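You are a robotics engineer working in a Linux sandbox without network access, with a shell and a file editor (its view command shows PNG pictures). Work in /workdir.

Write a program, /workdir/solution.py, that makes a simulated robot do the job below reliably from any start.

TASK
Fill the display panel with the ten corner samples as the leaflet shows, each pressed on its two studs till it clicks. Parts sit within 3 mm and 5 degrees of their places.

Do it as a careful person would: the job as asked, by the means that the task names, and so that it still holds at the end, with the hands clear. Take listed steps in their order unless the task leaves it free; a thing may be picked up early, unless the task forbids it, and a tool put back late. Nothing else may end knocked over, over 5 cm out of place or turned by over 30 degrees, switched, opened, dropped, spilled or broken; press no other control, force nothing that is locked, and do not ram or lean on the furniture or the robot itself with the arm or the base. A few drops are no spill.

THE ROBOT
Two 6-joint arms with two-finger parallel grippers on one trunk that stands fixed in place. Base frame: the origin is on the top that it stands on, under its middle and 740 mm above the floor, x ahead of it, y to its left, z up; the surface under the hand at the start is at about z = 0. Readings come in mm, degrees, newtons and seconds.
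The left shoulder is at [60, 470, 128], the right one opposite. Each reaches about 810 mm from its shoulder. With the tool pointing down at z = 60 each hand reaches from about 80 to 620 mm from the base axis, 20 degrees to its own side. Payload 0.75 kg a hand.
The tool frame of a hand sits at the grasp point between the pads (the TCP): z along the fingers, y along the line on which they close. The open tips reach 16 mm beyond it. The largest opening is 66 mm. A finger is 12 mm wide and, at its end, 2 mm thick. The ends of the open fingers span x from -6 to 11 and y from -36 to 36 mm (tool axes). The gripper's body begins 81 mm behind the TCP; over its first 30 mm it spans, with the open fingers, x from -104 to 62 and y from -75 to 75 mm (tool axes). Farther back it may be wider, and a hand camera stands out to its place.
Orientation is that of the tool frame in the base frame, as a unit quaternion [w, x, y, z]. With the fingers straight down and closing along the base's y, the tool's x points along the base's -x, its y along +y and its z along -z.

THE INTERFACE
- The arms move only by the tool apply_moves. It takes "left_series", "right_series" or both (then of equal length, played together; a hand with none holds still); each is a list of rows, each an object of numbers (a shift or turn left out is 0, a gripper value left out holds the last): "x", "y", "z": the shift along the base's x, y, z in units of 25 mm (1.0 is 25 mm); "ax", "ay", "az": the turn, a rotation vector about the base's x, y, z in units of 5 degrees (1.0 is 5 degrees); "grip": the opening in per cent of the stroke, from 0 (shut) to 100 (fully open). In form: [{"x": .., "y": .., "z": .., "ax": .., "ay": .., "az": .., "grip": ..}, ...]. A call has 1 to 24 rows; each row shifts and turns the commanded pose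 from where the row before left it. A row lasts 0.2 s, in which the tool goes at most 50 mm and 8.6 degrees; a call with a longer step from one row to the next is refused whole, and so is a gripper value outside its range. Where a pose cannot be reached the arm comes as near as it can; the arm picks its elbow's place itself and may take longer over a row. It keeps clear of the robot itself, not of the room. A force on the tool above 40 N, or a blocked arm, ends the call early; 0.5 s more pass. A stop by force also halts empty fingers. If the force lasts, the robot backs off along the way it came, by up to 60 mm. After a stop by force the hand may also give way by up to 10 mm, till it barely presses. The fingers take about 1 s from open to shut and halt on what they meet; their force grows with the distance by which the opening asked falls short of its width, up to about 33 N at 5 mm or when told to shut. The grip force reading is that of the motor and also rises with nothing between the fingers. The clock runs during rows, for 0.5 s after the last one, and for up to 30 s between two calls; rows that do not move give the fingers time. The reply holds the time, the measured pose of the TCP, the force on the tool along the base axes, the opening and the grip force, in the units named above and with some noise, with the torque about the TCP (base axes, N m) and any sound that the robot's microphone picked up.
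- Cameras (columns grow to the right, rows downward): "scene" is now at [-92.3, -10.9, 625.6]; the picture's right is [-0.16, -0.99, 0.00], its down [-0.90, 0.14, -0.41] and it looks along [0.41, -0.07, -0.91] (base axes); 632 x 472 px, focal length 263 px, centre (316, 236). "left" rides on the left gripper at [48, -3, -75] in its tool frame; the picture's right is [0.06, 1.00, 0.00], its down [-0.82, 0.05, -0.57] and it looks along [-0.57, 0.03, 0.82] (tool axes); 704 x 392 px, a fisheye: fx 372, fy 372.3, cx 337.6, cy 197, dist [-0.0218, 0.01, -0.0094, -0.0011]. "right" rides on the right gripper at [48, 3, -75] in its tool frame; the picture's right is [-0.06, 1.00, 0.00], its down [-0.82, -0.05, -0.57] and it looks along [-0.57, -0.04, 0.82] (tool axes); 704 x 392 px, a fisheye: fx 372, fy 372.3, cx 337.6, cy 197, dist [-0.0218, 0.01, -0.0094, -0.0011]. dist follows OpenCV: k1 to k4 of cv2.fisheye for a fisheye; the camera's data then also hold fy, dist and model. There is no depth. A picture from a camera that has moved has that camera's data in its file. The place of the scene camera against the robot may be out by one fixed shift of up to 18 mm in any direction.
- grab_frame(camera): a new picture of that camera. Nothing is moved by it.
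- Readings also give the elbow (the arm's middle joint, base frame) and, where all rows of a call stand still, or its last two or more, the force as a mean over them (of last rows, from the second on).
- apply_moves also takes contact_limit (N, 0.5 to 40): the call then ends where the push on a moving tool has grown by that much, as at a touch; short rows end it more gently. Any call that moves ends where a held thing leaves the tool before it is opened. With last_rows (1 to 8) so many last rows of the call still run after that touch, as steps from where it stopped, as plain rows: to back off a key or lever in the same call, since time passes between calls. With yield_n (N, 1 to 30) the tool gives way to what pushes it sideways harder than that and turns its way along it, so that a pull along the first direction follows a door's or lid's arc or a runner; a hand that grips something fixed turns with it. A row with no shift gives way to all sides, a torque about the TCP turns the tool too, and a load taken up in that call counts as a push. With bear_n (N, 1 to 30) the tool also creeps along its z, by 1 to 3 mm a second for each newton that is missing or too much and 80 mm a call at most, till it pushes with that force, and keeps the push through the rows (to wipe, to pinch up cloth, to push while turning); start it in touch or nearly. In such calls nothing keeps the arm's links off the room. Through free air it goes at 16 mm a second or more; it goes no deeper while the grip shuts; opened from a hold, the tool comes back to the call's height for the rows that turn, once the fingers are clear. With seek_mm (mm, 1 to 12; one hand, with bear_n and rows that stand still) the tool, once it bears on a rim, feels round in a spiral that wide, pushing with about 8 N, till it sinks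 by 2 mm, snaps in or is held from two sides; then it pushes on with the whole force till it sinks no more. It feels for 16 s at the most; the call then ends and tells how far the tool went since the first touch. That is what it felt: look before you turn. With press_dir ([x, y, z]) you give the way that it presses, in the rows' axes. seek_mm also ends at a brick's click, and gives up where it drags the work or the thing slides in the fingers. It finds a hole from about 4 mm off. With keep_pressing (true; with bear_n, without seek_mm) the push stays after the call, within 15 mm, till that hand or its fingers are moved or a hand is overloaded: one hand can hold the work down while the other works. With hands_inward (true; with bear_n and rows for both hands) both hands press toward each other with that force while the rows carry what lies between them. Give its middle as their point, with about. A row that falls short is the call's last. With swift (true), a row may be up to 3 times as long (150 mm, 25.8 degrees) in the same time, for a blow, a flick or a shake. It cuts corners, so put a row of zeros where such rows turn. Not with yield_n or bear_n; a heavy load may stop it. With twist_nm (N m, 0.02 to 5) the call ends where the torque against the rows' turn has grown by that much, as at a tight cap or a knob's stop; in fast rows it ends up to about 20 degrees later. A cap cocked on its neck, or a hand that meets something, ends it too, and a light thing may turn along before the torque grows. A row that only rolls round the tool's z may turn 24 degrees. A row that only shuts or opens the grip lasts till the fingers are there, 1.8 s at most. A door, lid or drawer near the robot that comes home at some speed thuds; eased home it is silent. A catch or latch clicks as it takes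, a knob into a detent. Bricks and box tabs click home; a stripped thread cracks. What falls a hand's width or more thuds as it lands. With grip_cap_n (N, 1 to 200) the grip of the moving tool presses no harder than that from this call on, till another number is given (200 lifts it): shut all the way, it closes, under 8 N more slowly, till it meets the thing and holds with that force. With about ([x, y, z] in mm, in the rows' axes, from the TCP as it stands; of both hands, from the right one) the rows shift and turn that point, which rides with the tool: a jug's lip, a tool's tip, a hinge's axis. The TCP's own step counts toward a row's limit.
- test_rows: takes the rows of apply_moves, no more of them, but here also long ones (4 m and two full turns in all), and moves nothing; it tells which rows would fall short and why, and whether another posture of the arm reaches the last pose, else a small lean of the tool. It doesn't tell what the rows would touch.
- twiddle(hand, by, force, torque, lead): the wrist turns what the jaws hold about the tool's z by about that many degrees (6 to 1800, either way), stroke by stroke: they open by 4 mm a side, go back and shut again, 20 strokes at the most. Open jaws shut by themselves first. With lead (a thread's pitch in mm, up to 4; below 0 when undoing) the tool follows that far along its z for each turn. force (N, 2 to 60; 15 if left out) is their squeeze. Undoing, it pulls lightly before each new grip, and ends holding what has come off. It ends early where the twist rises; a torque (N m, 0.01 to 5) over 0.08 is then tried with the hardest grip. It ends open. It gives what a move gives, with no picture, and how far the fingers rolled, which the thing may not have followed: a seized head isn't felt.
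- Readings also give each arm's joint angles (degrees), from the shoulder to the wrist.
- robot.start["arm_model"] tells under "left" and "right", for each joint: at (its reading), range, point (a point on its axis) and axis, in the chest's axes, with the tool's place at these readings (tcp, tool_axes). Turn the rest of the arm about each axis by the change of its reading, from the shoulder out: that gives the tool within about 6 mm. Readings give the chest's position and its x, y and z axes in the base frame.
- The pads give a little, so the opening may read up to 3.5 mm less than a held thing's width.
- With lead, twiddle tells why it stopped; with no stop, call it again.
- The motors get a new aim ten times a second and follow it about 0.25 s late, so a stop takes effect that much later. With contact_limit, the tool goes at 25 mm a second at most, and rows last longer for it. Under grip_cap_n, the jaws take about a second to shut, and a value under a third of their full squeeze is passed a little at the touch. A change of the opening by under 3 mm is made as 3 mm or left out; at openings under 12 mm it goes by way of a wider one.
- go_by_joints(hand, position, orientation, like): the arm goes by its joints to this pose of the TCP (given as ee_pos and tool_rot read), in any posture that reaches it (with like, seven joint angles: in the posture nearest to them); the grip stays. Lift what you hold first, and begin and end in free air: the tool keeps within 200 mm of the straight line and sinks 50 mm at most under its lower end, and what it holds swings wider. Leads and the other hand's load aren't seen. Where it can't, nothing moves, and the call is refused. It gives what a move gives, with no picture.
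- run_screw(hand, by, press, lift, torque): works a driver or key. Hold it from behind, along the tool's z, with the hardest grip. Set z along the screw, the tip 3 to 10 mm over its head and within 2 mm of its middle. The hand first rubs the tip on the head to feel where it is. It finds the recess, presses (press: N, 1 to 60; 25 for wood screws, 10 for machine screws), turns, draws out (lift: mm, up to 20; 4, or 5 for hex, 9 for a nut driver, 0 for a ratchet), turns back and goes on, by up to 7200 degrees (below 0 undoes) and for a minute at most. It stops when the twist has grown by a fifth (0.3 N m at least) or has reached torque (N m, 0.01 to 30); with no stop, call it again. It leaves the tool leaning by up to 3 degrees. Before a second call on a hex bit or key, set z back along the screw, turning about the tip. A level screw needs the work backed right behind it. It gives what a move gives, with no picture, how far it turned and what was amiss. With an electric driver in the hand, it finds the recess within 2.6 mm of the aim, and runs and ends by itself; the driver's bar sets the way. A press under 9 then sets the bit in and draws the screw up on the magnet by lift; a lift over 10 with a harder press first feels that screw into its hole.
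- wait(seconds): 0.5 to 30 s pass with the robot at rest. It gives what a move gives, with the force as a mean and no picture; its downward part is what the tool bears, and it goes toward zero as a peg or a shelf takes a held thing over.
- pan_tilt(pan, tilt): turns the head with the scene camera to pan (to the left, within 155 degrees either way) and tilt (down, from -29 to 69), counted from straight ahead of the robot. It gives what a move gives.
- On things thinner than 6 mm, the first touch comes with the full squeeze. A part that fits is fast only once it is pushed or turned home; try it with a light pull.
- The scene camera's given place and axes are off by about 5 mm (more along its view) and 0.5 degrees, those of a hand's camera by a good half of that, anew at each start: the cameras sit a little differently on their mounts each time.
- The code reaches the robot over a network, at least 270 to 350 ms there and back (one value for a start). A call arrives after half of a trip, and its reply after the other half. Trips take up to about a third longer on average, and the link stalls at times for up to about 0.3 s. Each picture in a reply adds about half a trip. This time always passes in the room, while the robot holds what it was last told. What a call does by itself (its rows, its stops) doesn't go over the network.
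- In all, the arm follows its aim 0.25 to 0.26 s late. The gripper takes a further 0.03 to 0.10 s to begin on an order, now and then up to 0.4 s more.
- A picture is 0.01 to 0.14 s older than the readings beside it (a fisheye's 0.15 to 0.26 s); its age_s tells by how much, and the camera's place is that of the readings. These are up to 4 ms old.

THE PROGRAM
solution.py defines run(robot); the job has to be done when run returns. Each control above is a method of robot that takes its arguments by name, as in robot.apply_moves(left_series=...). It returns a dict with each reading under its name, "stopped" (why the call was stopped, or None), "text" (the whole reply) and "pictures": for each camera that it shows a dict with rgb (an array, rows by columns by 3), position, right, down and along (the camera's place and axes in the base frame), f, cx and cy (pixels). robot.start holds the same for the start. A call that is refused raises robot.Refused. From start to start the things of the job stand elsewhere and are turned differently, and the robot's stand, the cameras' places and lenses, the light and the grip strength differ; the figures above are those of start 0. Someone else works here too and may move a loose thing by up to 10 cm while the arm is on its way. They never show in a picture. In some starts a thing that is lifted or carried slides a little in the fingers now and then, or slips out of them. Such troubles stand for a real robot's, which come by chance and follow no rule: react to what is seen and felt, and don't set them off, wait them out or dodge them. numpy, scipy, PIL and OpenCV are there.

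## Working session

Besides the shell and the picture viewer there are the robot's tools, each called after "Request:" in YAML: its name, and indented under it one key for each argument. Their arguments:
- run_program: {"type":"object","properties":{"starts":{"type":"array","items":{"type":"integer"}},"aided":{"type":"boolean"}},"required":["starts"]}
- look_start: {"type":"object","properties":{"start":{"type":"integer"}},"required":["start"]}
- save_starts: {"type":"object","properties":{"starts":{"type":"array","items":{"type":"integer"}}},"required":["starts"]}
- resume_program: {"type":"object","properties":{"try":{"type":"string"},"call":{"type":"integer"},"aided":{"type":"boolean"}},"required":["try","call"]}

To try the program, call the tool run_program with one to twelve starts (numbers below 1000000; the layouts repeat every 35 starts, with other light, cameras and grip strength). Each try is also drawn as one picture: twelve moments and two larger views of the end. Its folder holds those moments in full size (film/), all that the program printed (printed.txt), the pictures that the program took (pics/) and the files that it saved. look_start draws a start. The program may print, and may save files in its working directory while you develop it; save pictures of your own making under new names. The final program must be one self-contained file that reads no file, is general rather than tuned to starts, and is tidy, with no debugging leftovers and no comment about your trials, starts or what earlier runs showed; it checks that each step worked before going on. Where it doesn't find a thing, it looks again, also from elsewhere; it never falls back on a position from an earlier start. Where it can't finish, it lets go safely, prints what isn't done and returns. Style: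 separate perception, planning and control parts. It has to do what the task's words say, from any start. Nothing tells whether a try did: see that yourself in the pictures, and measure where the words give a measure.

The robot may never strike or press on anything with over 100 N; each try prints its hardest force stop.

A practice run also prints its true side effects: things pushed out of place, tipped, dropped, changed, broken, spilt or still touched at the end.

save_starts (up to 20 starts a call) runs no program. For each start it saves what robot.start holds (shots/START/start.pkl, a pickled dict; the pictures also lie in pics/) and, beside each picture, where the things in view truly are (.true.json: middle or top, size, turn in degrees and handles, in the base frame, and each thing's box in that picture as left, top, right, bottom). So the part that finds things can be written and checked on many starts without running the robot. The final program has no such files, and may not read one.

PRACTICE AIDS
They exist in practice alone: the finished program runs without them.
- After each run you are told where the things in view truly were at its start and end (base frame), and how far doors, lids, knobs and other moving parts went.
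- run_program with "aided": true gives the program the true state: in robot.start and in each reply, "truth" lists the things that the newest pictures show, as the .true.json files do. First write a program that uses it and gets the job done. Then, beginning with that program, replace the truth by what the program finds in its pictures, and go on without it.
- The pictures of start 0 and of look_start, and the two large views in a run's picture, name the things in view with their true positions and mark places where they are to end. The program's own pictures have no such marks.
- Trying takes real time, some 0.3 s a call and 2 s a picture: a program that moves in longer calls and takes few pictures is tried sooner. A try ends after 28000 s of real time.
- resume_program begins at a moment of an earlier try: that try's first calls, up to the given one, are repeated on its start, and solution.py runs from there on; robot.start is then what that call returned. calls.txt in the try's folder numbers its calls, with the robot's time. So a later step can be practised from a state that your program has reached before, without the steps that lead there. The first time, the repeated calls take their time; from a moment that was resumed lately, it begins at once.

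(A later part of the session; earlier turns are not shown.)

Request:
run_program:
  starts: [1015,1016,1017,1018,1019,1020,1021,1022,1023,1024,1025,1026]

```text
start 1015: the program ran to its end; ended at 1567 s after 579 calls; force stops 0; side effects: none; picture: runs/031_start1015/film.png
truly, at the start (base frame, mm): gold corner sample middle [452.0, 347.0, 19.0], turned 98.0 degrees; black corner sample middle [464.0, 210.0, 18.0], turned -89.0 degrees; red corner sample middle [358.0, -240.0, 18.0], turned -77.0 degrees; white corner sample middle [358.0, 210.0, 18.0], turned -91.0 degrees; green corner sample middle [253.0, -240.0, 18.0], turned -92.0 degrees; blue corner sample middle [202.0, -476.0, 14.0], turned 124.0 degrees; silver corner sample middle [509.0, -399.0, 18.0], turned 51.0 degrees; brown corner sample middle [92.0, 172.0, 10.0], turned -32.0 degrees; pink corner sample middle [289.0, 346.0, 18.0], turned -75.0 degrees; orange corner sample middle [463.0, -240.0, 18.0], turned -76.0 degrees; display panel middle [357.0, -15.0, 20.0], turned -90.0 degrees; sample job board middle [357.0, -15.0, 5.0], turned -90.0 degrees; leaflet middle [649.0, -1.0, 133.0], turned -90.0 degrees; yellow shirt middle [424.0, 509.0, 36.0], its own corners (two of the hem, then the upper outer ends) [[319.0, 494.0, 6.0], [408.0, 469.0, 6.0], [493.0, 448.0, 12.0], [353.0, 565.0, 5.0]], the middle of its top edge [525.0, 559.0, 12.0], 21% lying open; shirt tray middle [422.0, 505.0, 45.0], turned -90.0 degrees
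truly, at the end (base frame, mm): gold corner sample middle [450.0, 51.0, 35.0], turned -90.0 degrees; black corner sample middle [402.0, 51.0, 34.0], turned -90.0 degrees; red corner sample middle [356.0, -235.0, 18.0], turned 90.0 degrees; white corner sample middle [358.0, 210.0, 18.0], turned -91.0 degrees; green corner sample middle [253.0, -240.0, 18.0], turned -92.0 degrees; blue corner sample middle [451.0, -77.0, 35.0], turned -90.0 degrees; silver corner sample middle [401.0, -77.0, 34.0], turned -90.0 degrees; brown corner sample middle [350.0, -77.0, 35.0], turned -90.0 degrees; pink corner sample middle [289.0, 346.0, 18.0], turned -75.0 degrees; orange corner sample middle [463.0, -239.0, 18.0], turned -76.0 degrees; yellow shirt middle [424.0, 509.0, 36.0], its own corners (two of the hem, then the upper outer ends) [[319.0, 494.0, 6.0], [408.0, 469.0, 6.0], [493.0, 448.0, 12.0], [353.0, 565.0, 5.0]], the middle of its top edge [525.0, 559.0, 12.0], 21% lying open; shirt tray middle [422.0, 505.0, 45.0], turned -90.0 degrees; display panel middle [358.0, -13.0, 20.0], turned -90.0 degrees
The red sample: it has gone from under the hand.
The red sample: the right hand was stopped: stopped in row 11 (right hand): the held thing left the tool; the commanded pose is now the measured one.
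The red sample: it isn't where it was seen.
The red sample: it isn't seen in the fingers.
The red sample: it has swung in the fingers.
The red sample: it has swung in the fingers.
The red sample: it has swung in the fingers.
The red sample: the right arm is at the end of its reach.
The red sample: it has swung in the fingers.
The red sample: it doesn't go on its studs.
The red sample: it isn't seen in the fingers.
The red sample: it doesn't go on its studs.
The red sample: it doesn't go on its studs.
The red sample: it doesn't go on its studs.
Not on the panel: red, pink, white, orange, green.

start 1016: the program ran to its end; ended at 529 s after 284 calls; force stops 0; side effects: none; picture: runs/031_start1016/film.png
truly, at the start (base frame, mm): gold corner sample middle [476.0, 343.0, 19.0], turned -24.0 degrees; black corner sample middle [464.0, 210.0, 18.0], turned -89.0 degrees; red corner sample middle [358.0, -240.0, 18.0], turned -77.0 degrees; white corner sample middle [358.0, 210.0, 18.0], turned -91.0 degrees; green corner sample middle [191.0, -245.0, 18.0], turned -117.0 degrees; blue corner sample middle [285.0, -420.0, 19.0], turned -102.0 degrees; silver corner sample middle [495.0, -398.0, 18.0], turned -43.0 degrees; brown corner sample middle [252.0, 210.0, 19.0], turned -94.0 degrees; pink corner sample middle [269.0, 360.0, 18.0], turned 160.0 degrees; orange corner sample middle [463.0, -240.0, 18.0], turned -76.0 degrees; display panel middle [357.0, -15.0, 20.0], turned -90.0 degrees; sample job board middle [357.0, -15.0, 5.0], turned -90.0 degrees; leaflet middle [645.0, 3.0, 133.0], turned -88.0 degrees
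truly, at the end (base frame, mm): gold corner sample middle [449.0, 49.0, 35.0], turned -90.0 degrees; black corner sample middle [401.0, 49.0, 34.0], turned -90.0 degrees; red corner sample middle [350.0, 49.0, 34.0], turned -90.0 degrees; white corner sample middle [299.0, 49.0, 34.0], turned -90.0 degrees; green corner sample middle [250.0, 49.0, 34.0], turned -90.0 degrees; blue corner sample middle [450.0, -79.0, 35.0], turned -90.0 degrees; silver corner sample middle [400.0, -79.0, 34.0], turned -90.0 degrees; brown corner sample middle [349.0, -79.0, 35.0], turned -90.0 degrees; pink corner sample middle [301.0, -79.0, 34.0], turned -90.0 degrees; orange corner sample middle [250.0, -79.0, 34.0], turned -90.0 degrees; yellow shirt middle [424.0, 509.0, 36.0], its own corners (two of the hem, then the upper outer ends) [[319.0, 494.0, 6.0], [408.0, 469.0, 6.0], [493.0, 448.0, 12.0], [353.0, 565.0, 5.0]], the middle of its top edge [525.0, 559.0, 12.0], 21% lying open; shirt tray middle [422.0, 505.0, 45.0], turned -90.0 degrees; display panel middle [357.0, -15.0, 20.0], turned -90.0 degrees; sample job board middle [357.0, -15.0, 5.0], turned -90.0 degrees
All ten samples have clicked onto the panel.

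start 1017: the program ran to its end; ended at 525 s after 302 calls; force stops 0; side effects: none; picture: runs/031_start1017/film.png
truly, at the start (base frame, mm): gold corner sample middle [456.0, 320.0, 19.0], turned 2.0 degrees; black corner sample middle [464.0, 210.0, 18.0], turned -89.0 degrees; red corner sample middle [358.0, -240.0, 18.0], turned -77.0 degrees; white corner sample middle [358.0, 210.0, 18.0], turned -91.0 degrees; green corner sample middle [202.0, -239.0, 18.0], turned -166.0 degrees; blue corner sample middle [245.0, -387.0, 19.0], turned -140.0 degrees; silver corner sample middle [501.0, -400.0, 18.0], turned 168.0 degrees; brown corner sample middle [252.0, 210.0, 19.0], turned -94.0 degrees; pink corner sample middle [212.0, 381.0, 18.0], turned 90.0 degrees; orange corner sample middle [476.0, -282.0, 18.0], turned 173.0 degrees; display panel middle [357.0, -15.0, 20.0], turned -90.0 degrees; sample job board middle [357.0, -15.0, 5.0], turned -90.0 degrees; leaflet middle [647.0, -1.0, 133.0], turned -90.0 degrees; yellow shirt middle [424.0, 509.0, 36.0], its own corners (two of the hem, then the upper outer ends) [[319.0, 494.0, 6.0], [407.0, 469.0, 6.0], [493.0, 448.0, 12.0], [353.0, 565.0, 5.0]], the middle of its top edge [525.0, 559.0, 12.0], 21% lying open; shirt tray middle [422.0, 505.0, 45.0], turned -90.0 degrees
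truly, at the end (base frame, mm): gold corner sample middle [449.0, 49.0, 35.0], turned -90.0 degrees; black corner sample middle [401.0, 49.0, 34.0], turned -90.0 degrees; red corner sample middle [350.0, 49.0, 34.0], turned -90.0 degrees; white corner sample middle [300.0, 49.0, 34.0], turned -90.0 degrees; green corner sample middle [250.0, 49.0, 34.0], turned -90.0 degrees; blue corner sample middle [450.0, -79.0, 35.0], turned -90.0 degrees; silver corner sample middle [401.0, -79.0, 34.0], turned -90.0 degrees; brown corner sample middle [349.0, -79.0, 35.0], turned -90.0 degrees; pink corner sample middle [301.0, -79.0, 34.0], turned -90.0 degrees; orange corner sample middle [250.0, -79.0, 34.0], turned -90.0 degrees; yellow shirt middle [424.0, 509.0, 36.0], its own corners (two of the hem, then the upper outer ends) [[319.0, 494.0, 6.0], [407.0, 469.0, 6.0], [493.0, 448.0, 12.0], [353.0, 565.0, 5.0]], the middle of its top edge [525.0, 559.0, 12.0], 21% lying open; shirt tray middle [422.0, 505.0, 45.0], turned -90.0 degrees; display panel middle [357.0, -15.0, 20.0], turned -90.0 degrees; sample job board middle [357.0, -15.0, 5.0], turned -90.0 degrees
All ten samples have clicked onto the panel.

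start 1018: the program ran to its end; ended at 589 s after 306 calls; force stops 0; side effects: none; picture: runs/031_start1018/film.png
truly, at the start (base frame, mm): gold corner sample middle [438.0, 362.0, 19.0], turned -166.0 degrees; black corner sample middle [464.0, 210.0, 18.0], turned -89.0 degrees; red corner sample middle [358.0, -240.0, 18.0], turned -77.0 degrees; white corner sample middle [358.0, 210.0, 18.0], turned -91.0 degrees; green corner sample middle [224.0, -223.0, 18.0], turned 100.0 degrees; blue corner sample middle [243.0, -379.0, 19.0], turned -11.0 degrees; silver corner sample middle [445.0, -451.0, 17.0], turned 50.0 degrees; brown corner sample middle [224.0, 202.0, 19.0], turned 103.0 degrees; pink corner sample middle [246.0, 341.0, 18.0], turned 65.0 degrees; orange corner sample middle [463.0, -240.0, 18.0], turned -76.0 degrees; display panel middle [357.0, -15.0, 20.0], turned -90.0 degrees; sample job board middle [357.0, -15.0, 5.0], turned -90.0 degrees; leaflet middle [641.0, -29.0, 133.0], turned -91.0 degrees
truly, at the end (base frame, mm): gold corner sample middle [449.0, 50.0, 35.0], turned -90.0 degrees; black corner sample middle [400.0, 50.0, 34.0], turned -90.0 degrees; red corner sample middle [350.0, 49.0, 34.0], turned -90.0 degrees; white corner sample middle [299.0, 49.0, 34.0], turned -90.0 degrees; green corner sample middle [250.0, 49.0, 34.0], turned -90.0 degrees; blue corner sample middle [450.0, -78.0, 35.0], turned -90.0 degrees; silver corner sample middle [400.0, -78.0, 34.0], turned -90.0 degrees; brown corner sample middle [349.0, -79.0, 35.0], turned -89.0 degrees; pink corner sample middle [301.0, -79.0, 34.0], turned -90.0 degrees; orange corner sample middle [250.0, -79.0, 34.0], turned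 -89.0 degrees; yellow shirt middle [424.0, 509.0, 36.0], its own corners (two of the hem, then the upper outer ends) [[319.0, 494.0, 6.0], [408.0, 469.0, 6.0], [493.0, 448.0, 12.0], [353.0, 565.0, 5.0]], the middle of its top edge [525.0, 559.0, 12.0], 21% lying open; shirt tray middle [422.0, 505.0, 45.0], turned -90.0 degrees; display panel middle [356.0, -14.0, 20.0], turned -90.0 degrees; sample job board middle [357.0, -15.0, 5.0], turned -90.0 degrees
All ten samples have clicked onto the panel.

start 1019: the program ran to its end; ended at 604 s after 322 calls; force stops 0; side effects: none; picture: runs/031_start1019/film.png
truly, at the start (base frame, mm): gold corner sample middle [469.0, 355.0, 19.0], turned 15.0 degrees; black corner sample middle [464.0, 210.0, 18.0], turned -89.0 degrees; red corner sample middle [358.0, -240.0, 18.0], turned -77.0 degrees; white corner sample middle [358.0, 210.0, 18.0], turned -91.0 degrees; green corner sample middle [197.0, -232.0, 18.0], turned 34.0 degrees; blue corner sample middle [196.0, -368.0, 19.0], turned 77.0 degrees; silver corner sample middle [435.0, -449.0, 17.0], turned -119.0 degrees; brown corner sample middle [172.0, 195.0, 17.0], turned -14.0 degrees; pink corner sample middle [217.0, 372.0, 18.0], turned -95.0 degrees; orange corner sample middle [521.0, -312.0, 17.0], turned -163.0 degrees; display panel middle [357.0, -15.0, 20.0], turned -90.0 degrees; sample job board middle [357.0, -15.0, 5.0], turned -90.0 degrees; leaflet middle [639.0, -4.0, 133.0], turned -91.0 degrees
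truly, at the end (base frame, mm): gold corner sample middle [449.0, 50.0, 35.0], turned -90.0 degrees; black corner sample middle [401.0, 50.0, 34.0], turned -90.0 degrees; red corner sample middle [350.0, 50.0, 34.0], turned -90.0 degrees; white corner sample middle [299.0, 50.0, 34.0], turned -91.0 degrees; green corner sample middle [250.0, 50.0, 34.0], turned -90.0 degrees; blue corner sample middle [449.0, -78.0, 35.0], turned -90.0 degrees; silver corner sample middle [400.0, -78.0, 34.0], turned -90.0 degrees; brown corner sample middle [349.0, -78.0, 35.0], turned -90.0 degrees; pink corner sample middle [300.0, -78.0, 34.0], turned -90.0 degrees; orange corner sample middle [249.0, -78.0, 34.0], turned -90.0 degrees; yellow shirt middle [424.0, 509.0, 36.0], its own corners (two of the hem, then the upper outer ends) [[319.0, 494.0, 6.0], [408.0, 469.0, 6.0], [493.0, 448.0, 12.0], [353.0, 565.0, 5.0]], the middle of its top edge [525.0, 559.0, 12.0], 21% lying open; shirt tray middle [422.0, 505.0, 45.0], turned -90.0 degrees; display panel middle [356.0, -14.0, 20.0], turned -90.0 degrees; sample job board middle [357.0, -15.0, 5.0], turned -90.0 degrees
All ten samples have clicked onto the panel.

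start 1020: the program ran to its end; ended at 537 s after 308 calls; force stops 0; side effects: none; picture: runs/031_start1020/film.png
truly, at the start (base frame, mm): gold corner sample middle [417.0, 345.0, 19.0], turned -78.0 degrees; black corner sample middle [464.0, 210.0, 18.0], turned -89.0 degrees; red corner sample middle [314.0, -291.0, 18.0], turned 101.0 degrees; white corner sample middle [358.0, 210.0, 18.0], turned -91.0 degrees; green corner sample middle [183.0, -227.0, 16.0], turned 111.0 degrees; blue corner sample middle [268.0, -442.0, 18.0], turned -132.0 degrees; silver corner sample middle [397.0, -443.0, 17.0], turned 111.0 degrees; brown corner sample middle [217.0, 192.0, 19.0], turned -30.0 degrees; pink corner sample middle [229.0, 368.0, 18.0], turned 118.0 degrees; orange corner sample middle [463.0, -240.0, 18.0], turned -76.0 degrees; display panel middle [357.0, -15.0, 20.0], turned -90.0 degrees; sample job board middle [357.0, -15.0, 5.0], turned -90.0 degrees; leaflet middle [643.0, -21.0, 133.0], turned -91.0 degrees
truly, at the end (base frame, mm): gold corner sample middle [449.0, 49.0, 35.0], turned -90.0 degrees; black corner sample middle [400.0, 49.0, 34.0], turned -90.0 degrees; red corner sample middle [350.0, 49.0, 34.0], turned -91.0 degrees; white corner sample middle [299.0, 49.0, 34.0], turned -90.0 degrees; green corner sample middle [250.0, 49.0, 34.0], turned -90.0 degrees; blue corner sample middle [449.0, -79.0, 35.0], turned -90.0 degrees; silver corner sample middle [400.0, -79.0, 34.0], turned -90.0 degrees; brown corner sample middle [348.0, -79.0, 35.0], turned -90.0 degrees; pink corner sample middle [300.0, -79.0, 34.0], turned -90.0 degrees; orange corner sample middle [249.0, -79.0, 34.0],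 turned -90.0 degrees; yellow shirt middle [424.0, 509.0, 36.0], its own corners (two of the hem, then the upper outer ends) [[319.0, 494.0, 6.0], [407.0, 469.0, 6.0], [493.0, 448.0, 12.0], [353.0, 565.0, 5.0]], the middle of its top edge [525.0, 559.0, 12.0], 21% lying open; shirt tray middle [422.0, 505.0, 45.0], turned -90.0 degrees; display panel middle [356.0, -15.0, 20.0], turned -90.0 degrees; sample job board middle [357.0, -15.0, 5.0], turned -90.0 degrees
The silver sample: no grasp reaches it.
All ten samples have clicked onto the panel.

start 1021: the program ran to its end; ended at 699 s after 232 calls; force stops 0; side effects: none; picture: runs/031_start1021/film.png
truly, at the start (base frame, mm): gold corner sample middle [417.0, 345.0, 19.0], turned -78.0 degrees; black corner sample middle [464.0, 210.0, 18.0], turned -89.0 degrees; red corner sample middle [358.0, -240.0, 18.0], turned -77.0 degrees; white corner sample middle [358.0, 210.0, 18.0], turned -91.0 degrees; green corner sample middle [165.0, -227.0, 13.0], turned 109.0 degrees; blue corner sample middle [207.0, -372.0, 19.0], turned -74.0 degrees; silver corner sample middle [417.0, -453.0, 16.0], turned -20.0 degrees; brown corner sample middle [210.0, 213.0, 19.0], turned -176.0 degrees; pink corner sample middle [259.0, 357.0, 18.0], turned 102.0 degrees; orange corner sample middle [463.0, -240.0, 18.0], turned -76.0 degrees; display panel middle [357.0, -15.0, 20.0], turned -90.0 degrees; sample job board middle [357.0, -15.0, 5.0], turned -90.0 degrees; leaflet middle [645.0, 13.0, 133.0], turned -89.0 degrees; yellow shirt middle [424.0, 509.0, 36.0], its own corners (two of the hem, then the upper outer ends) [[319.0, 494.0, 6.0], [408.0, 469.0, 6.0], [493.0, 448.0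, 12.0], [353.0, 565.0, 5.0]], the middle of its top edge [525.0, 559.0, 12.0], 21% lying open; shirt tray middle [422.0, 505.0, 45.0], turned -90.0 degrees
truly, at the end (base frame, mm): gold corner sample middle [449.0, 49.0, 35.0], turned -90.0 degrees; black corner sample middle [401.0, 49.0, 34.0], turned -90.0 degrees; red corner sample middle [358.0, -240.0, 18.0], turned -77.0 degrees; white corner sample middle [358.0, 210.0, 18.0], turned -91.0 degrees; green corner sample middle [165.0, -227.0, 13.0], turned 109.0 degrees; blue corner sample middle [450.0, -79.0, 35.0], turned -90.0 degrees; silver corner sample middle [401.0, -79.0, 34.0], turned -90.0 degrees; brown corner sample middle [290.0, 206.0, 19.0], turned -90.0 degrees; pink corner sample middle [259.0, 357.0, 18.0], turned 102.0 degrees; orange corner sample middle [463.0, -240.0, 18.0], turned -76.0 degrees; yellow shirt middle [424.0, 509.0, 36.0], its own corners (two of the hem, then the upper outer ends) [[319.0, 494.0, 6.0], [408.0, 469.0, 6.0], [493.0, 448.0, 12.0], [353.0, 565.0, 5.0]], the middle of its top edge [525.0, 559.0, 12.0], 21% lying open; shirt tray middle [422.0, 505.0, 45.0], turned -90.0 degrees; display panel middle [357.0, -15.0, 20.0], turned -90.0 degrees; sample job board middle [357.0, -15.0, 5.0], turned -90.0 degrees
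The brown sample: no grasp reaches it.
The brown sample: no grasp reaches it.
The brown sample: no grasp reaches it.
The brown sample: no grasp reaches it.
The brown sample: no grasp reaches it.
The brown sample: no grasp reaches it.
The brown sample: no grasp reaches it.
The brown sample: no grasp reaches it.
The brown sample: no grasp reaches it.
The brown sample: no grasp reaches it.
The brown sample: no grasp reaches it.
The brown sample: it isn't where it was seen.
The brown sample: no grasp reaches it.
The brown sample: it isn't where it was seen.
Not on the panel: brown, red, pink, white, orange, green.

start 1022: the program ran to its end; ended at 552 s after 309 calls; force stops 0; side effects: none; picture: runs/031_start1022/film.png
truly, at the start (base frame, mm): gold corner sample middle [476.0, 374.0, 19.0], turned -1.0 degrees; black corner sample middle [464.0, 210.0, 18.0], turned -89.0 degrees; red corner sample middle [358.0, -240.0, 18.0], turned -77.0 degrees; white corner sample middle [358.0, 210.0, 18.0], turned -91.0 degrees; green corner sample middle [180.0, -244.0, 17.0], turned -161.0 degrees; blue corner sample middle [226.0, -423.0, 19.0], turned -175.0 degrees; silver corner sample middle [501.0, -421.0, 18.0], turned 21.0 degrees; brown corner sample middle [187.0, 207.0, 18.0], turned -129.0 degrees; pink corner sample middle [289.0, 346.0, 18.0], turned -75.0 degrees; orange corner sample middle [463.0, -240.0, 18.0], turned -76.0 degrees; display panel middle [357.0, -15.0, 20.0], turned -90.0 degrees; sample job board middle [357.0, -15.0, 5.0], turned -90.0 degrees; leaflet middle [647.0, -1.0, 133.0], turned -90.0 degrees; yellow shirt middle [424.0, 509.0, 36.0], its own corners (two of the hem, then the upper outer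 ends) [[319.0, 494.0, 6.0], [408.0, 469.0, 6.0], [493.0, 448.0, 12.0], [353.0, 565.0, 5.0]], the middle of its top edge [525.0, 559.0, 12.0], 21% lying open; shirt tray middle [422.0, 505.0, 45.0], turned -90.0 degrees
truly, at the end (base frame, mm): gold corner sample middle [448.0, 49.0, 35.0], turned -90.0 degrees; black corner sample middle [400.0, 49.0, 34.0], turned -90.0 degrees; red corner sample middle [349.0, 49.0, 34.0], turned -90.0 degrees; white corner sample middle [299.0, 49.0, 34.0], turned -90.0 degrees; green corner sample middle [249.0, 49.0, 34.0], turned -90.0 degrees; blue corner sample middle [449.0, -79.0, 35.0], turned -90.0 degrees; silver corner sample middle [400.0, -79.0, 34.0], turned -90.0 degrees; brown corner sample middle [348.0, -79.0, 35.0], turned -90.0 degrees; pink corner sample middle [300.0, -79.0, 34.0], turned -90.0 degrees; orange corner sample middle [249.0, -79.0, 34.0], turned -90.0 degrees; yellow shirt middle [424.0, 509.0, 36.0], its own corners (two of the hem, then the upper outer ends) [[319.0, 494.0, 6.0], [408.0, 469.0, 6.0], [493.0, 448.0, 12.0], [353.0, 565.0, 5.0]], the middle of its top edge [525.0, 559.0, 12.0], 21% lying open; shirt tray middle [422.0, 505.0, 45.0], turned -90.0 degrees; display panel middle [356.0, -15.0, 20.0], turned -90.0 degrees
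All ten samples have clicked onto the panel.

start 1023: the program ran to its end; ended at 602 s after 311 calls; force stops 0; side effects: none; picture: runs/031_start1023/film.png
truly, at the start (base frame, mm): gold corner sample middle [495.0, 343.0, 19.0], turned 70.0 degrees; black corner sample middle [464.0, 210.0, 18.0], turned -89.0 degrees; red corner sample middle [358.0, -240.0, 18.0], turned -77.0 degrees; white corner sample middle [373.0, 246.0, 18.0], turned 93.0 degrees; green corner sample middle [221.0, -222.0, 18.0], turned 98.0 degrees; blue corner sample middle [247.0, -449.0, 18.0], turned 83.0 degrees; silver corner sample middle [466.0, -431.0, 18.0], turned -49.0 degrees; brown corner sample middle [212.0, 204.0, 19.0], turned 6.0 degrees; pink corner sample middle [259.0, 345.0, 18.0], turned -105.0 degrees; orange corner sample middle [463.0, -240.0, 18.0], turned -76.0 degrees; display panel middle [357.0, -15.0, 20.0], turned -90.0 degrees; sample job board middle [357.0, -15.0, 5.0], turned -90.0 degrees; leaflet middle [647.0, -1.0, 133.0], turned -90.0 degrees
truly, at the end (base frame, mm): gold corner sample middle [448.0, 49.0, 35.0], turned -90.0 degrees; black corner sample middle [400.0, 49.0, 34.0], turned -90.0 degrees; red corner sample middle [349.0, 49.0, 34.0], turned -90.0 degrees; white corner sample middle [298.0, 49.0, 34.0], turned -90.0 degrees; green corner sample middle [249.0, 49.0, 34.0], turned -90.0 degrees; blue corner sample middle [449.0, -79.0, 35.0], turned -90.0 degrees; silver corner sample middle [400.0, -79.0, 34.0], turned -89.0 degrees; brown corner sample middle [348.0, -79.0, 35.0], turned -90.0 degrees; pink corner sample middle [300.0, -79.0, 34.0], turned -90.0 degrees; orange corner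 sample middle [249.0, -79.0, 34.0], turned -90.0 degrees; yellow shirt middle [424.0, 509.0, 36.0], its own corners (two of the hem, then the upper outer ends) [[319.0, 494.0, 6.0], [407.0, 469.0, 6.0], [493.0, 448.0, 12.0], [353.0, 565.0, 5.0]], the middle of its top edge [525.0, 559.0, 12.0], 21% lying open; shirt tray middle [422.0, 505.0, 45.0], turned -90.0 degrees; display panel middle [356.0, -15.0, 20.0], turned -90.0 degrees
All ten samples have clicked onto the panel.

start 1024: the program ran to its end; ended at 570 s after 314 calls; force stops 0; side effects: none; picture: runs/031_start1024/film.png
truly, at the start (base frame, mm): gold corner sample middle [368.0, 337.0, 19.0], turned 31.0 degrees; black corner sample middle [464.0, 210.0, 18.0], turned -89.0 degrees; red corner sample middle [358.0, -240.0, 18.0], turned -77.0 degrees; white corner sample middle [358.0, 210.0, 18.0], turned -91.0 degrees; green corner sample middle [109.0, -249.0, 9.0], turned -166.0 degrees; blue corner sample middle [286.0, -442.0, 18.0], turned -132.0 degrees; silver corner sample middle [514.0, -391.0, 18.0], turned -135.0 degrees; brown corner sample middle [212.0, 191.0, 19.0], turned 151.0 degrees; pink corner sample middle [217.0, 399.0, 18.0], turned 3.0 degrees; orange corner sample middle [463.0, -240.0, 18.0], turned -76.0 degrees; display panel middle [357.0, -15.0, 20.0], turned -90.0 degrees; sample job board middle [357.0, -15.0, 5.0], turned -90.0 degrees; leaflet middle [641.0, 40.0, 133.0], turned -90.0 degrees; yellow shirt middle [424.0, 509.0, 36.0], its own corners (two of the hem, then the upper outer ends) [[319.0, 494.0, 6.0], [407.0, 469.0, 6.0], [493.0, 448.0, 12.0], [353.0, 565.0, 5.0]], the middle of its top edge [525.0, 559.0, 12.0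], 21% lying open; shirt tray middle [422.0, 505.0, 45.0], turned -90.0 degrees
truly, at the end (base frame, mm): gold corner sample middle [449.0, 49.0, 35.0], turned -90.0 degrees; black corner sample middle [401.0, 49.0, 34.0], turned -90.0 degrees; red corner sample middle [350.0, 49.0, 34.0], turned -90.0 degrees; white corner sample middle [299.0, 49.0, 34.0], turned -90.0 degrees; green corner sample middle [250.0, 49.0, 34.0], turned -90.0 degrees; blue corner sample middle [450.0, -79.0, 35.0], turned -90.0 degrees; silver corner sample middle [401.0, -79.0, 34.0], turned -90.0 degrees; brown corner sample middle [349.0, -79.0, 35.0], turned -90.0 degrees; pink corner sample middle [301.0, -79.0, 34.0], turned -90.0 degrees; orange corner sample middle [250.0, -79.0, 34.0], turned -89.0 degrees; yellow shirt middle [424.0, 509.0, 36.0], its own corners (two of the hem, then the upper outer ends) [[319.0, 494.0, 6.0], [407.0, 469.0, 6.0], [493.0, 448.0, 12.0], [353.0, 565.0, 5.0]], the middle of its top edge [525.0, 559.0, 12.0], 21% lying open; shirt tray middle [422.0, 505.0, 45.0], turned -90.0 degrees; display panel middle [357.0, -15.0, 20.0], turned -90.0 degrees; sample job board middle [357.0, -15.0, 5.0], turned -90.0 degrees
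All ten samples have clicked onto the panel.

start 1025: the program ran to its end; ended at 581 s after 330 calls; force stops 0; side effects: none; picture: runs/031_start1025/film.png
truly, at the start (base frame, mm): gold corner sample middle [354.0, 353.0, 19.0], turned 10.0 degrees; black corner sample middle [464.0, 210.0, 18.0], turned -89.0 degrees; red corner sample middle [358.0, -240.0, 18.0], turned -77.0 degrees; white corner sample middle [358.0, 210.0, 18.0], turned -91.0 degrees; green corner sample middle [213.0, -237.0, 18.0], turned 122.0 degrees; blue corner sample middle [295.0, -430.0, 19.0], turned -59.0 degrees; silver corner sample middle [427.0, -373.0, 18.0], turned 99.0 degrees; brown corner sample middle [252.0, 210.0, 19.0], turned -94.0 degrees; pink corner sample middle [229.0, 352.0, 18.0], turned 82.0 degrees; orange corner sample middle [463.0, -240.0, 18.0], turned -76.0 degrees; display panel middle [357.0, -15.0, 20.0], turned -90.0 degrees; sample job board middle [357.0, -15.0, 5.0], turned -90.0 degrees; leaflet middle [645.0, -21.0, 133.0], turned -90.0 degrees; yellow shirt middle [424.0, 509.0, 36.0], its own corners (two of the hem, then the upper outer ends) [[319.0, 494.0, 6.0], [407.0, 469.0, 6.0], [493.0, 448.0, 12.0], [353.0, 565.0, 5.0]], the middle of its top edge [525.0, 559.0, 12.0], 21% lying open; shirt tray middle [422.0, 505.0, 45.0], turned -90.0 degrees
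truly, at the end (base frame, mm): gold corner sample middle [448.0, 49.0, 35.0], turned -90.0 degrees; black corner sample middle [400.0, 49.0, 34.0], turned -90.0 degrees; red corner sample middle [349.0, 49.0, 34.0], turned -90.0 degrees; white corner sample middle [299.0, 49.0, 34.0], turned -90.0 degrees; green corner sample middle [249.0, 49.0, 34.0], turned -91.0 degrees; blue corner sample middle [449.0, -79.0, 35.0], turned -90.0 degrees; silver corner sample middle [400.0, -79.0, 34.0], turned -90.0 degrees; brown corner sample middle [348.0, -79.0, 35.0], turned -90.0 degrees; pink corner sample middle [300.0, -79.0, 34.0], turned -90.0 degrees; orange corner sample middle [249.0, -79.0, 34.0], turned -90.0 degrees; yellow shirt middle [424.0, 509.0, 36.0], its own corners (two of the hem, then the upper outer ends) [[319.0, 494.0, 6.0], [407.0, 469.0, 6.0], [493.0, 448.0, 12.0], [353.0, 565.0, 5.0]], the middle of its top edge [525.0, 559.0, 12.0], 21% lying open; shirt tray middle [422.0, 505.0, 45.0], turned -90.0 degrees; display panel middle [356.0, -15.0, 20.0], turned -90.0 degrees
The white sample: it has swung in the fingers.
All ten samples have clicked onto the panel.

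start 1026: the program ran to its end; ended at 1898 s after 777 calls; force stops 0; side effects: none; picture: runs/031_start1026/film.png
truly, at the start (base frame, mm): gold corner sample middle [465.0, 344.0, 19.0], turned -58.0 degrees; black corner sample middle [464.0, 210.0, 18.0], turned -89.0 degrees; red corner sample middle [358.0, -240.0, 18.0], turned -77.0 degrees; white corner sample middle [358.0, 210.0, 18.0], turned -91.0 degrees; green corner sample middle [93.0, -178.0, 9.0], turned 4.0 degrees; blue corner sample middle [239.0, -355.0, 19.0], turned 178.0 degrees; silver corner sample middle [476.0, -398.0, 18.0], turned -6.0 degrees; brown corner sample middle [81.0, 149.0, 10.0], turned -86.0 degrees; pink corner sample middle [211.0, 376.0, 18.0], turned 168.0 degrees; orange corner sample middle [368.0, -396.0, 18.0], turned 93.0 degrees; display panel middle [357.0, -15.0, 20.0], turned -90.0 degrees; sample job board middle [357.0, -15.0, 5.0], turned -90.0 degrees; leaflet middle [646.0, 78.0, 133.0], turned -91.0 degrees
truly, at the end (base frame, mm): gold corner sample middle [450.0, 47.0, 35.0], turned -89.0 degrees; black corner sample middle [402.0, 46.0, 34.0], turned -89.0 degrees; red corner sample middle [351.0, 45.0, 34.0], turned -89.0 degrees; white corner sample middle [358.0, 209.0, 18.0], turned -91.0 degrees; green corner sample middle [93.0, -178.0, 9.0], turned 4.0 degrees; blue corner sample middle [453.0, -81.0, 35.0], turned -89.0 degrees; silver corner sample middle [404.0, -82.0, 34.0], turned -89.0 degrees; brown corner sample middle [352.0, -83.0, 35.0], turned -89.0 degrees; pink corner sample middle [289.0, 210.0, 18.0], turned 90.0 degrees; orange corner sample middle [369.0, -397.0, 18.0], turned 93.0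 degrees; yellow shirt middle [424.0, 509.0, 36.0], its own corners (two of the hem, then the upper outer ends) [[319.0, 494.0, 6.0], [408.0, 469.0, 6.0], [493.0, 448.0, 12.0], [353.0, 565.0, 5.0]], the middle of its top edge [525.0, 559.0, 12.0], 21% lying open; shirt tray middle [422.0, 505.0, 45.0], turned -90.0 degrees; display panel middle [359.0, -19.0, 20.0], turned -89.0 degrees
The pink sample: it isn't seen in the fingers.
The pink sample: it isn't seen in the fingers.
The pink sample: it doesn't go on its studs.
The pink sample: it doesn't go on its studs.
The pink sample: it doesn't go on its studs.
The pink sample: it doesn't go on its studs.
The pink sample: it doesn't go on its studs.
The pink sample: it doesn't go on its studs.
The pink sample: it doesn't go on its studs.
The pink sample: it doesn't go on its studs.
The pink sample: the left arm is at the end of its reach.
The pink sample: it doesn't go on its studs.
The pink sample: the left arm is at the end of its reach.
The pink sample: it doesn't go on its studs.
Not on the panel: pink, white, orange, green.
```

```bash
cd /workdir; for s in 1015 1021 1026; do ls runs/031_start$s/pics | wc -l; done; ls runs/031_start1026/pics | head -8; sed -n 1,5p runs/031_start1026/calls.txt | cut -c1-200; grep -n -iE "left the tool|stopped" runs/031_start1026/calls.txt | cut -c1-200 | head -20; echo;  grep -n -iE "left the tool|stopped" runs/031_start1015/calls.txt | cut -c1-200 | head; python - <<'E'
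import json
j=json.load(open('/workdir/shots/11/pics/000_scene.true.json'))
print([x for v in j.values() if isinstance(v,list) for x in v if x['name'].startswith('pink')])
E
```

```text
312
154
420
000_left.json
000_left.png
000_right.json
000_right.png
000_scene.json
000_scene.png
002_scene.json
002_scene.png
1 1.3 s pan_tilt
2 1.6 s grab_frame
3 4.0 s go_by_joints
4 7.4 s apply_moves
5 8.4 s go_by_joints

[{'name': 'pink corner sample', 'centre': [210.0, 376.0, 18.0], 'size': [107.0, 66.0, 17.0], 'yaw': 168.0, 'tilt': 0, 'foot_top_z': [9.0, 26.0], 'box': [147, 258, 183, 299]}]
```

View /workdir/runs/031_start1026/film.png

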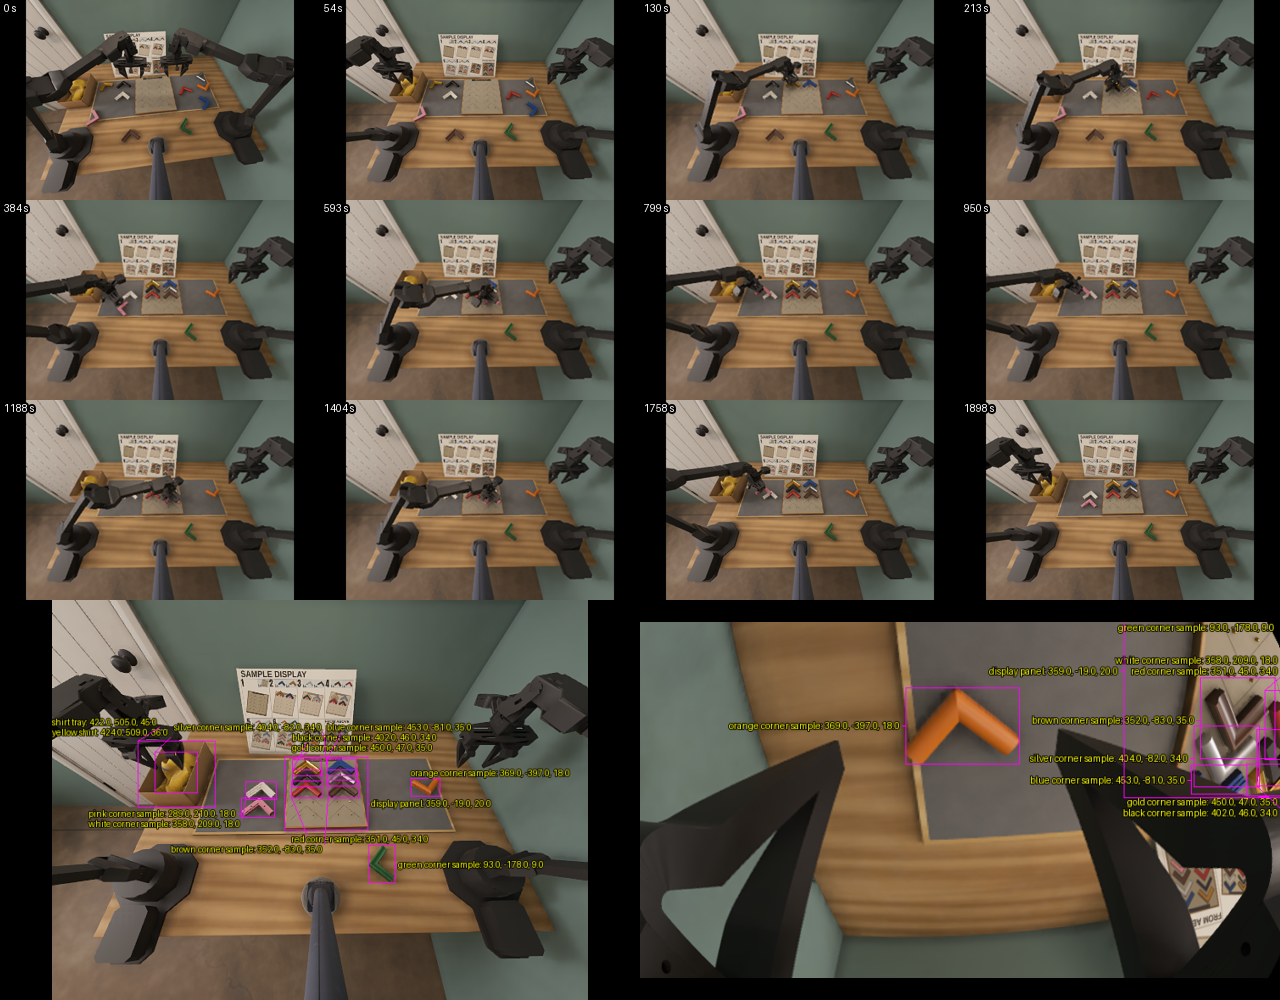

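```bash
cd /workdir; cat > tmp/v9.py <<'E'
# pictures of a run without log: run first last [camera]
import sys,glob,cv2,numpy as np
run,a,b=sys.argv[1],int(sys.argv[2]),int(sys.argv[3]); cam=sys.argv[4] if len(sys.argv)>4 else ''
fs=[f for f in sorted(glob.glob(f'/workdir/runs/{run}/pics/*.png')) if a<=int(f.split('/')[-1][:3])<=b and cam in f.split('/')[-1]]
print(len(fs),[f.split('/')[-1][:-4] for f in fs][:60])
ims=[]
for f in fs[:24]:
    im=cv2.resize(cv2.imread(f),(469,261),interpolation=cv2.INTER_AREA); cv2.putText(im,f.split('/')[-1][:-4],(4,16),0,.55,(0,255,255),1); ims.append(im)
while len(ims)%4: ims.append(ims[0]*0)
cv2.imwrite('/workdir/tmp/a.png',np.vstack([np.hstack(ims[i:i+4]) for i in range(0,len(ims),4)]))
E
awk '$2>335 && $2<470' runs/031_start1026/calls.txt | tr '\n' ';' | sed 's/ s / /g; s/apply_moves/am/g; s/grab_frame/GF/g' | cut -c1-1500; ls runs/031_start1026/pics/*.png | sed 's/.*\///; s/.png//' | tr '\n' ' ' | cut -c1-2500
```

```text
189 336.7 am;190 337.9 am;191 339.3 am;192 339.6 GF;193 344.3 am;194 344.6 GF;195 349.2 am;196 349.5 GF;197 354.4 am;198 354.7 GF;199 359.7 am;200 360.0 GF;201 364.9 am;202 366.7 am;203 368.0 am;204 369.2 am;205 370.4 am;206 372.1 am;207 372.6 test_rows;208 374.5 am;209 374.8 GF;210 384.2 am;211 384.5 GF;212 402.6 test_rows;213 406.6 am;214 406.9 GF;215 408.6 am;216 408.9 GF;217 411.2 am;218 412.6 am;219 414.0 am;220 414.3 GF;221 419.6 am;222 419.9 GF;223 423.0 am;224 424.1 am;225 424.4 GF;226 427.0 am;227 428.2 am;228 430.6 am;229 430.9 GF;230 449.7 am;231 450.0 GF;232 451.8 go_by_joints;233 453.1 am;234 454.3 am;235 455.5 am;236 456.7 am;237 457.0 GF;238 459.3 am;239 460.5 am;240 461.7 am;241 463.9 am;242 464.3 GF;
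000_left 000_right 000_scene 002_scene 008_left 012_left 015_left 019_right 023_right 026_right 028_scene 032_right 034_right 039_right 042_right 046_right 049_right 057_right 062_left 065_left 070_left 072_left 077_left 083_left 091_left 098_right 100_right 104_right 109_right 113_right 117_right 124_right 129_left 131_left 136_left 138_left 141_left 147_left 155_left 158_left 160_left 165_left 167_left 169_left 171_left 179_left 185_right 187_right 192_right 197_right 199_right 204_right 213_right 220_left 222_left 226_left 228_left 231_scene 233_left 235_scene 244_left 247_left 251_left 253_left 257_left 259_left 262_left 267_left 269_left 276_left 281_left 284_left 288_left 290_left 293_left 301_scene 311_left 314_left 318_left 320_left 322_left 325_left 328_left 333_left 338_left 340_left 346_left 349_left 351_left 360_scene 364_left 368_left 373_left 376_left 381_left 386_left 388_left 394_left 396_left 398_left 407_scene 416_left 418_left 422_left 427_left 430_left 432_left 434_left 439_left 444_left 447_left 452_left 457_left 459_left 468_scene 472_left 474_left 476_left 478_left 484_left 490_left 492_left 497_left 500_left 502_left 511_scene 523_left 525_left 529_left 531_left 535_left 541_left 543_left 549_left 552_left 554_left 559_left 563_left 565_left 571_scene 573_left 577_left 582_left 584_left 589_left 594_left 597_left 602_left 607_left 609_left 615_scene 624_left 626_left 628_left 632_left 634_left 637_left 639_left 642_left 646_left 651_left 653_left 657_left 662_left 664_left 670_scene 672_left 676_left 680_left 682_left 687_left 690_left 692_left 698_scene 707_left 709_left 711_left 715_left 717_left 719_left 721_left 723_left 729_left 731_left 733_left 737_left 741_left 743_left 749_scene 751_left 755_left 758_left 760_left 764_left 769_left 771_left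 777_scene 786_left 788_left 792_left 794_left 796_left 801_left 803_left 809_left 811_left 813_left 818_left 823_left 825_left 
```

```bash
cd /workdir; python tmp/v9.py 031_start1026 213 269
```

```text
17 ['213_right', '220_left', '222_left', '226_left', '228_left', '231_scene', '233_left', '235_scene', '244_left', '247_left', '251_left', '253_left', '257_left', '259_left', '262_left', '267_left', '269_left']
```

View /workdir/tmp/a.png

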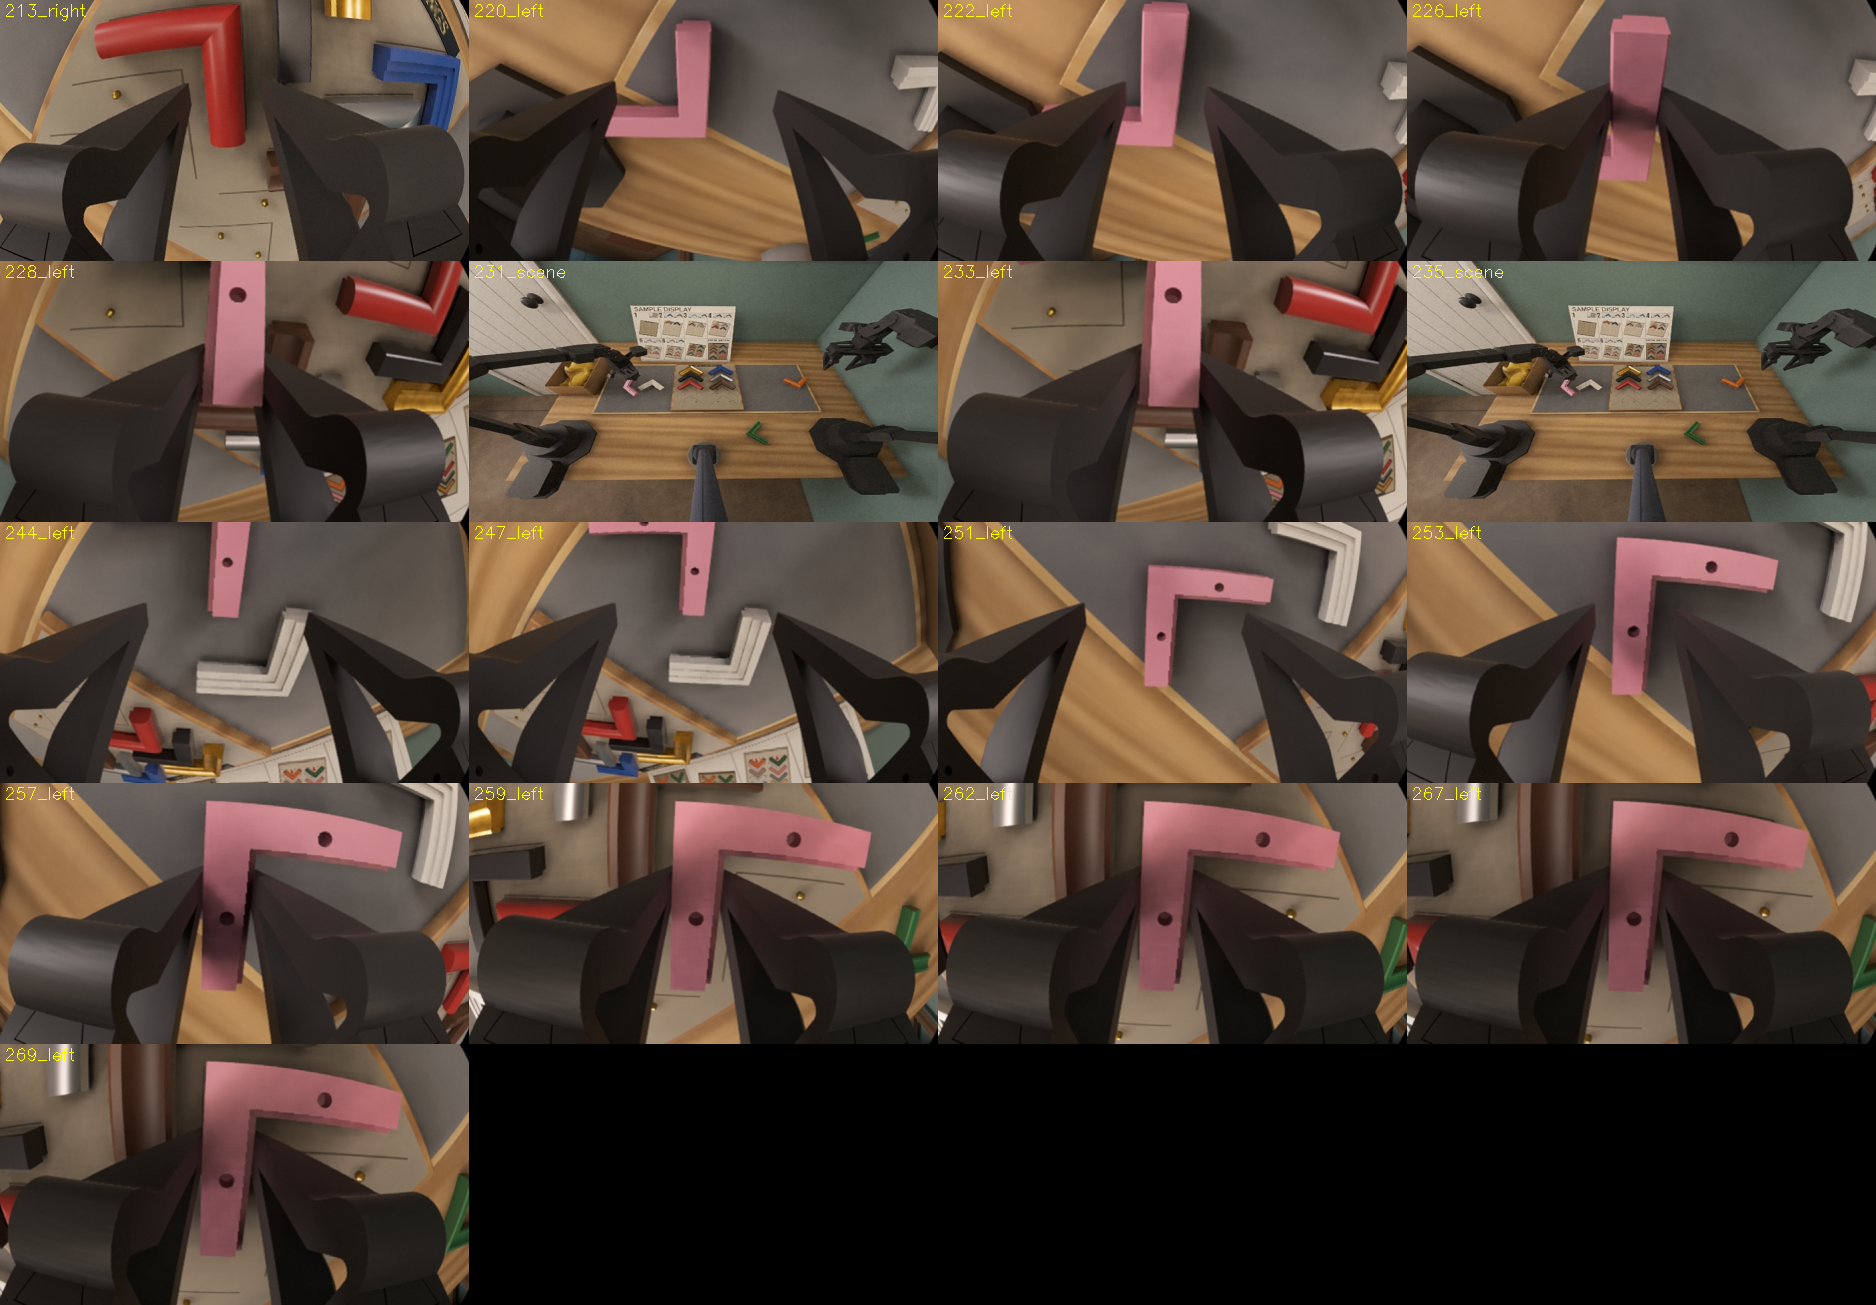

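```bash
cd /workdir; python tmp/v9.py 031_start1015 186 262
```

```text
20 ['191_scene', '194_right', '196_right', '200_right', '205_scene', '209_left', '212_left', '215_scene', '218_right', '220_right', '224_right', '226_right', '230_right', '232_right', '236_right', '243_scene', '247_right', '252_right', '254_right', '259_right']
```

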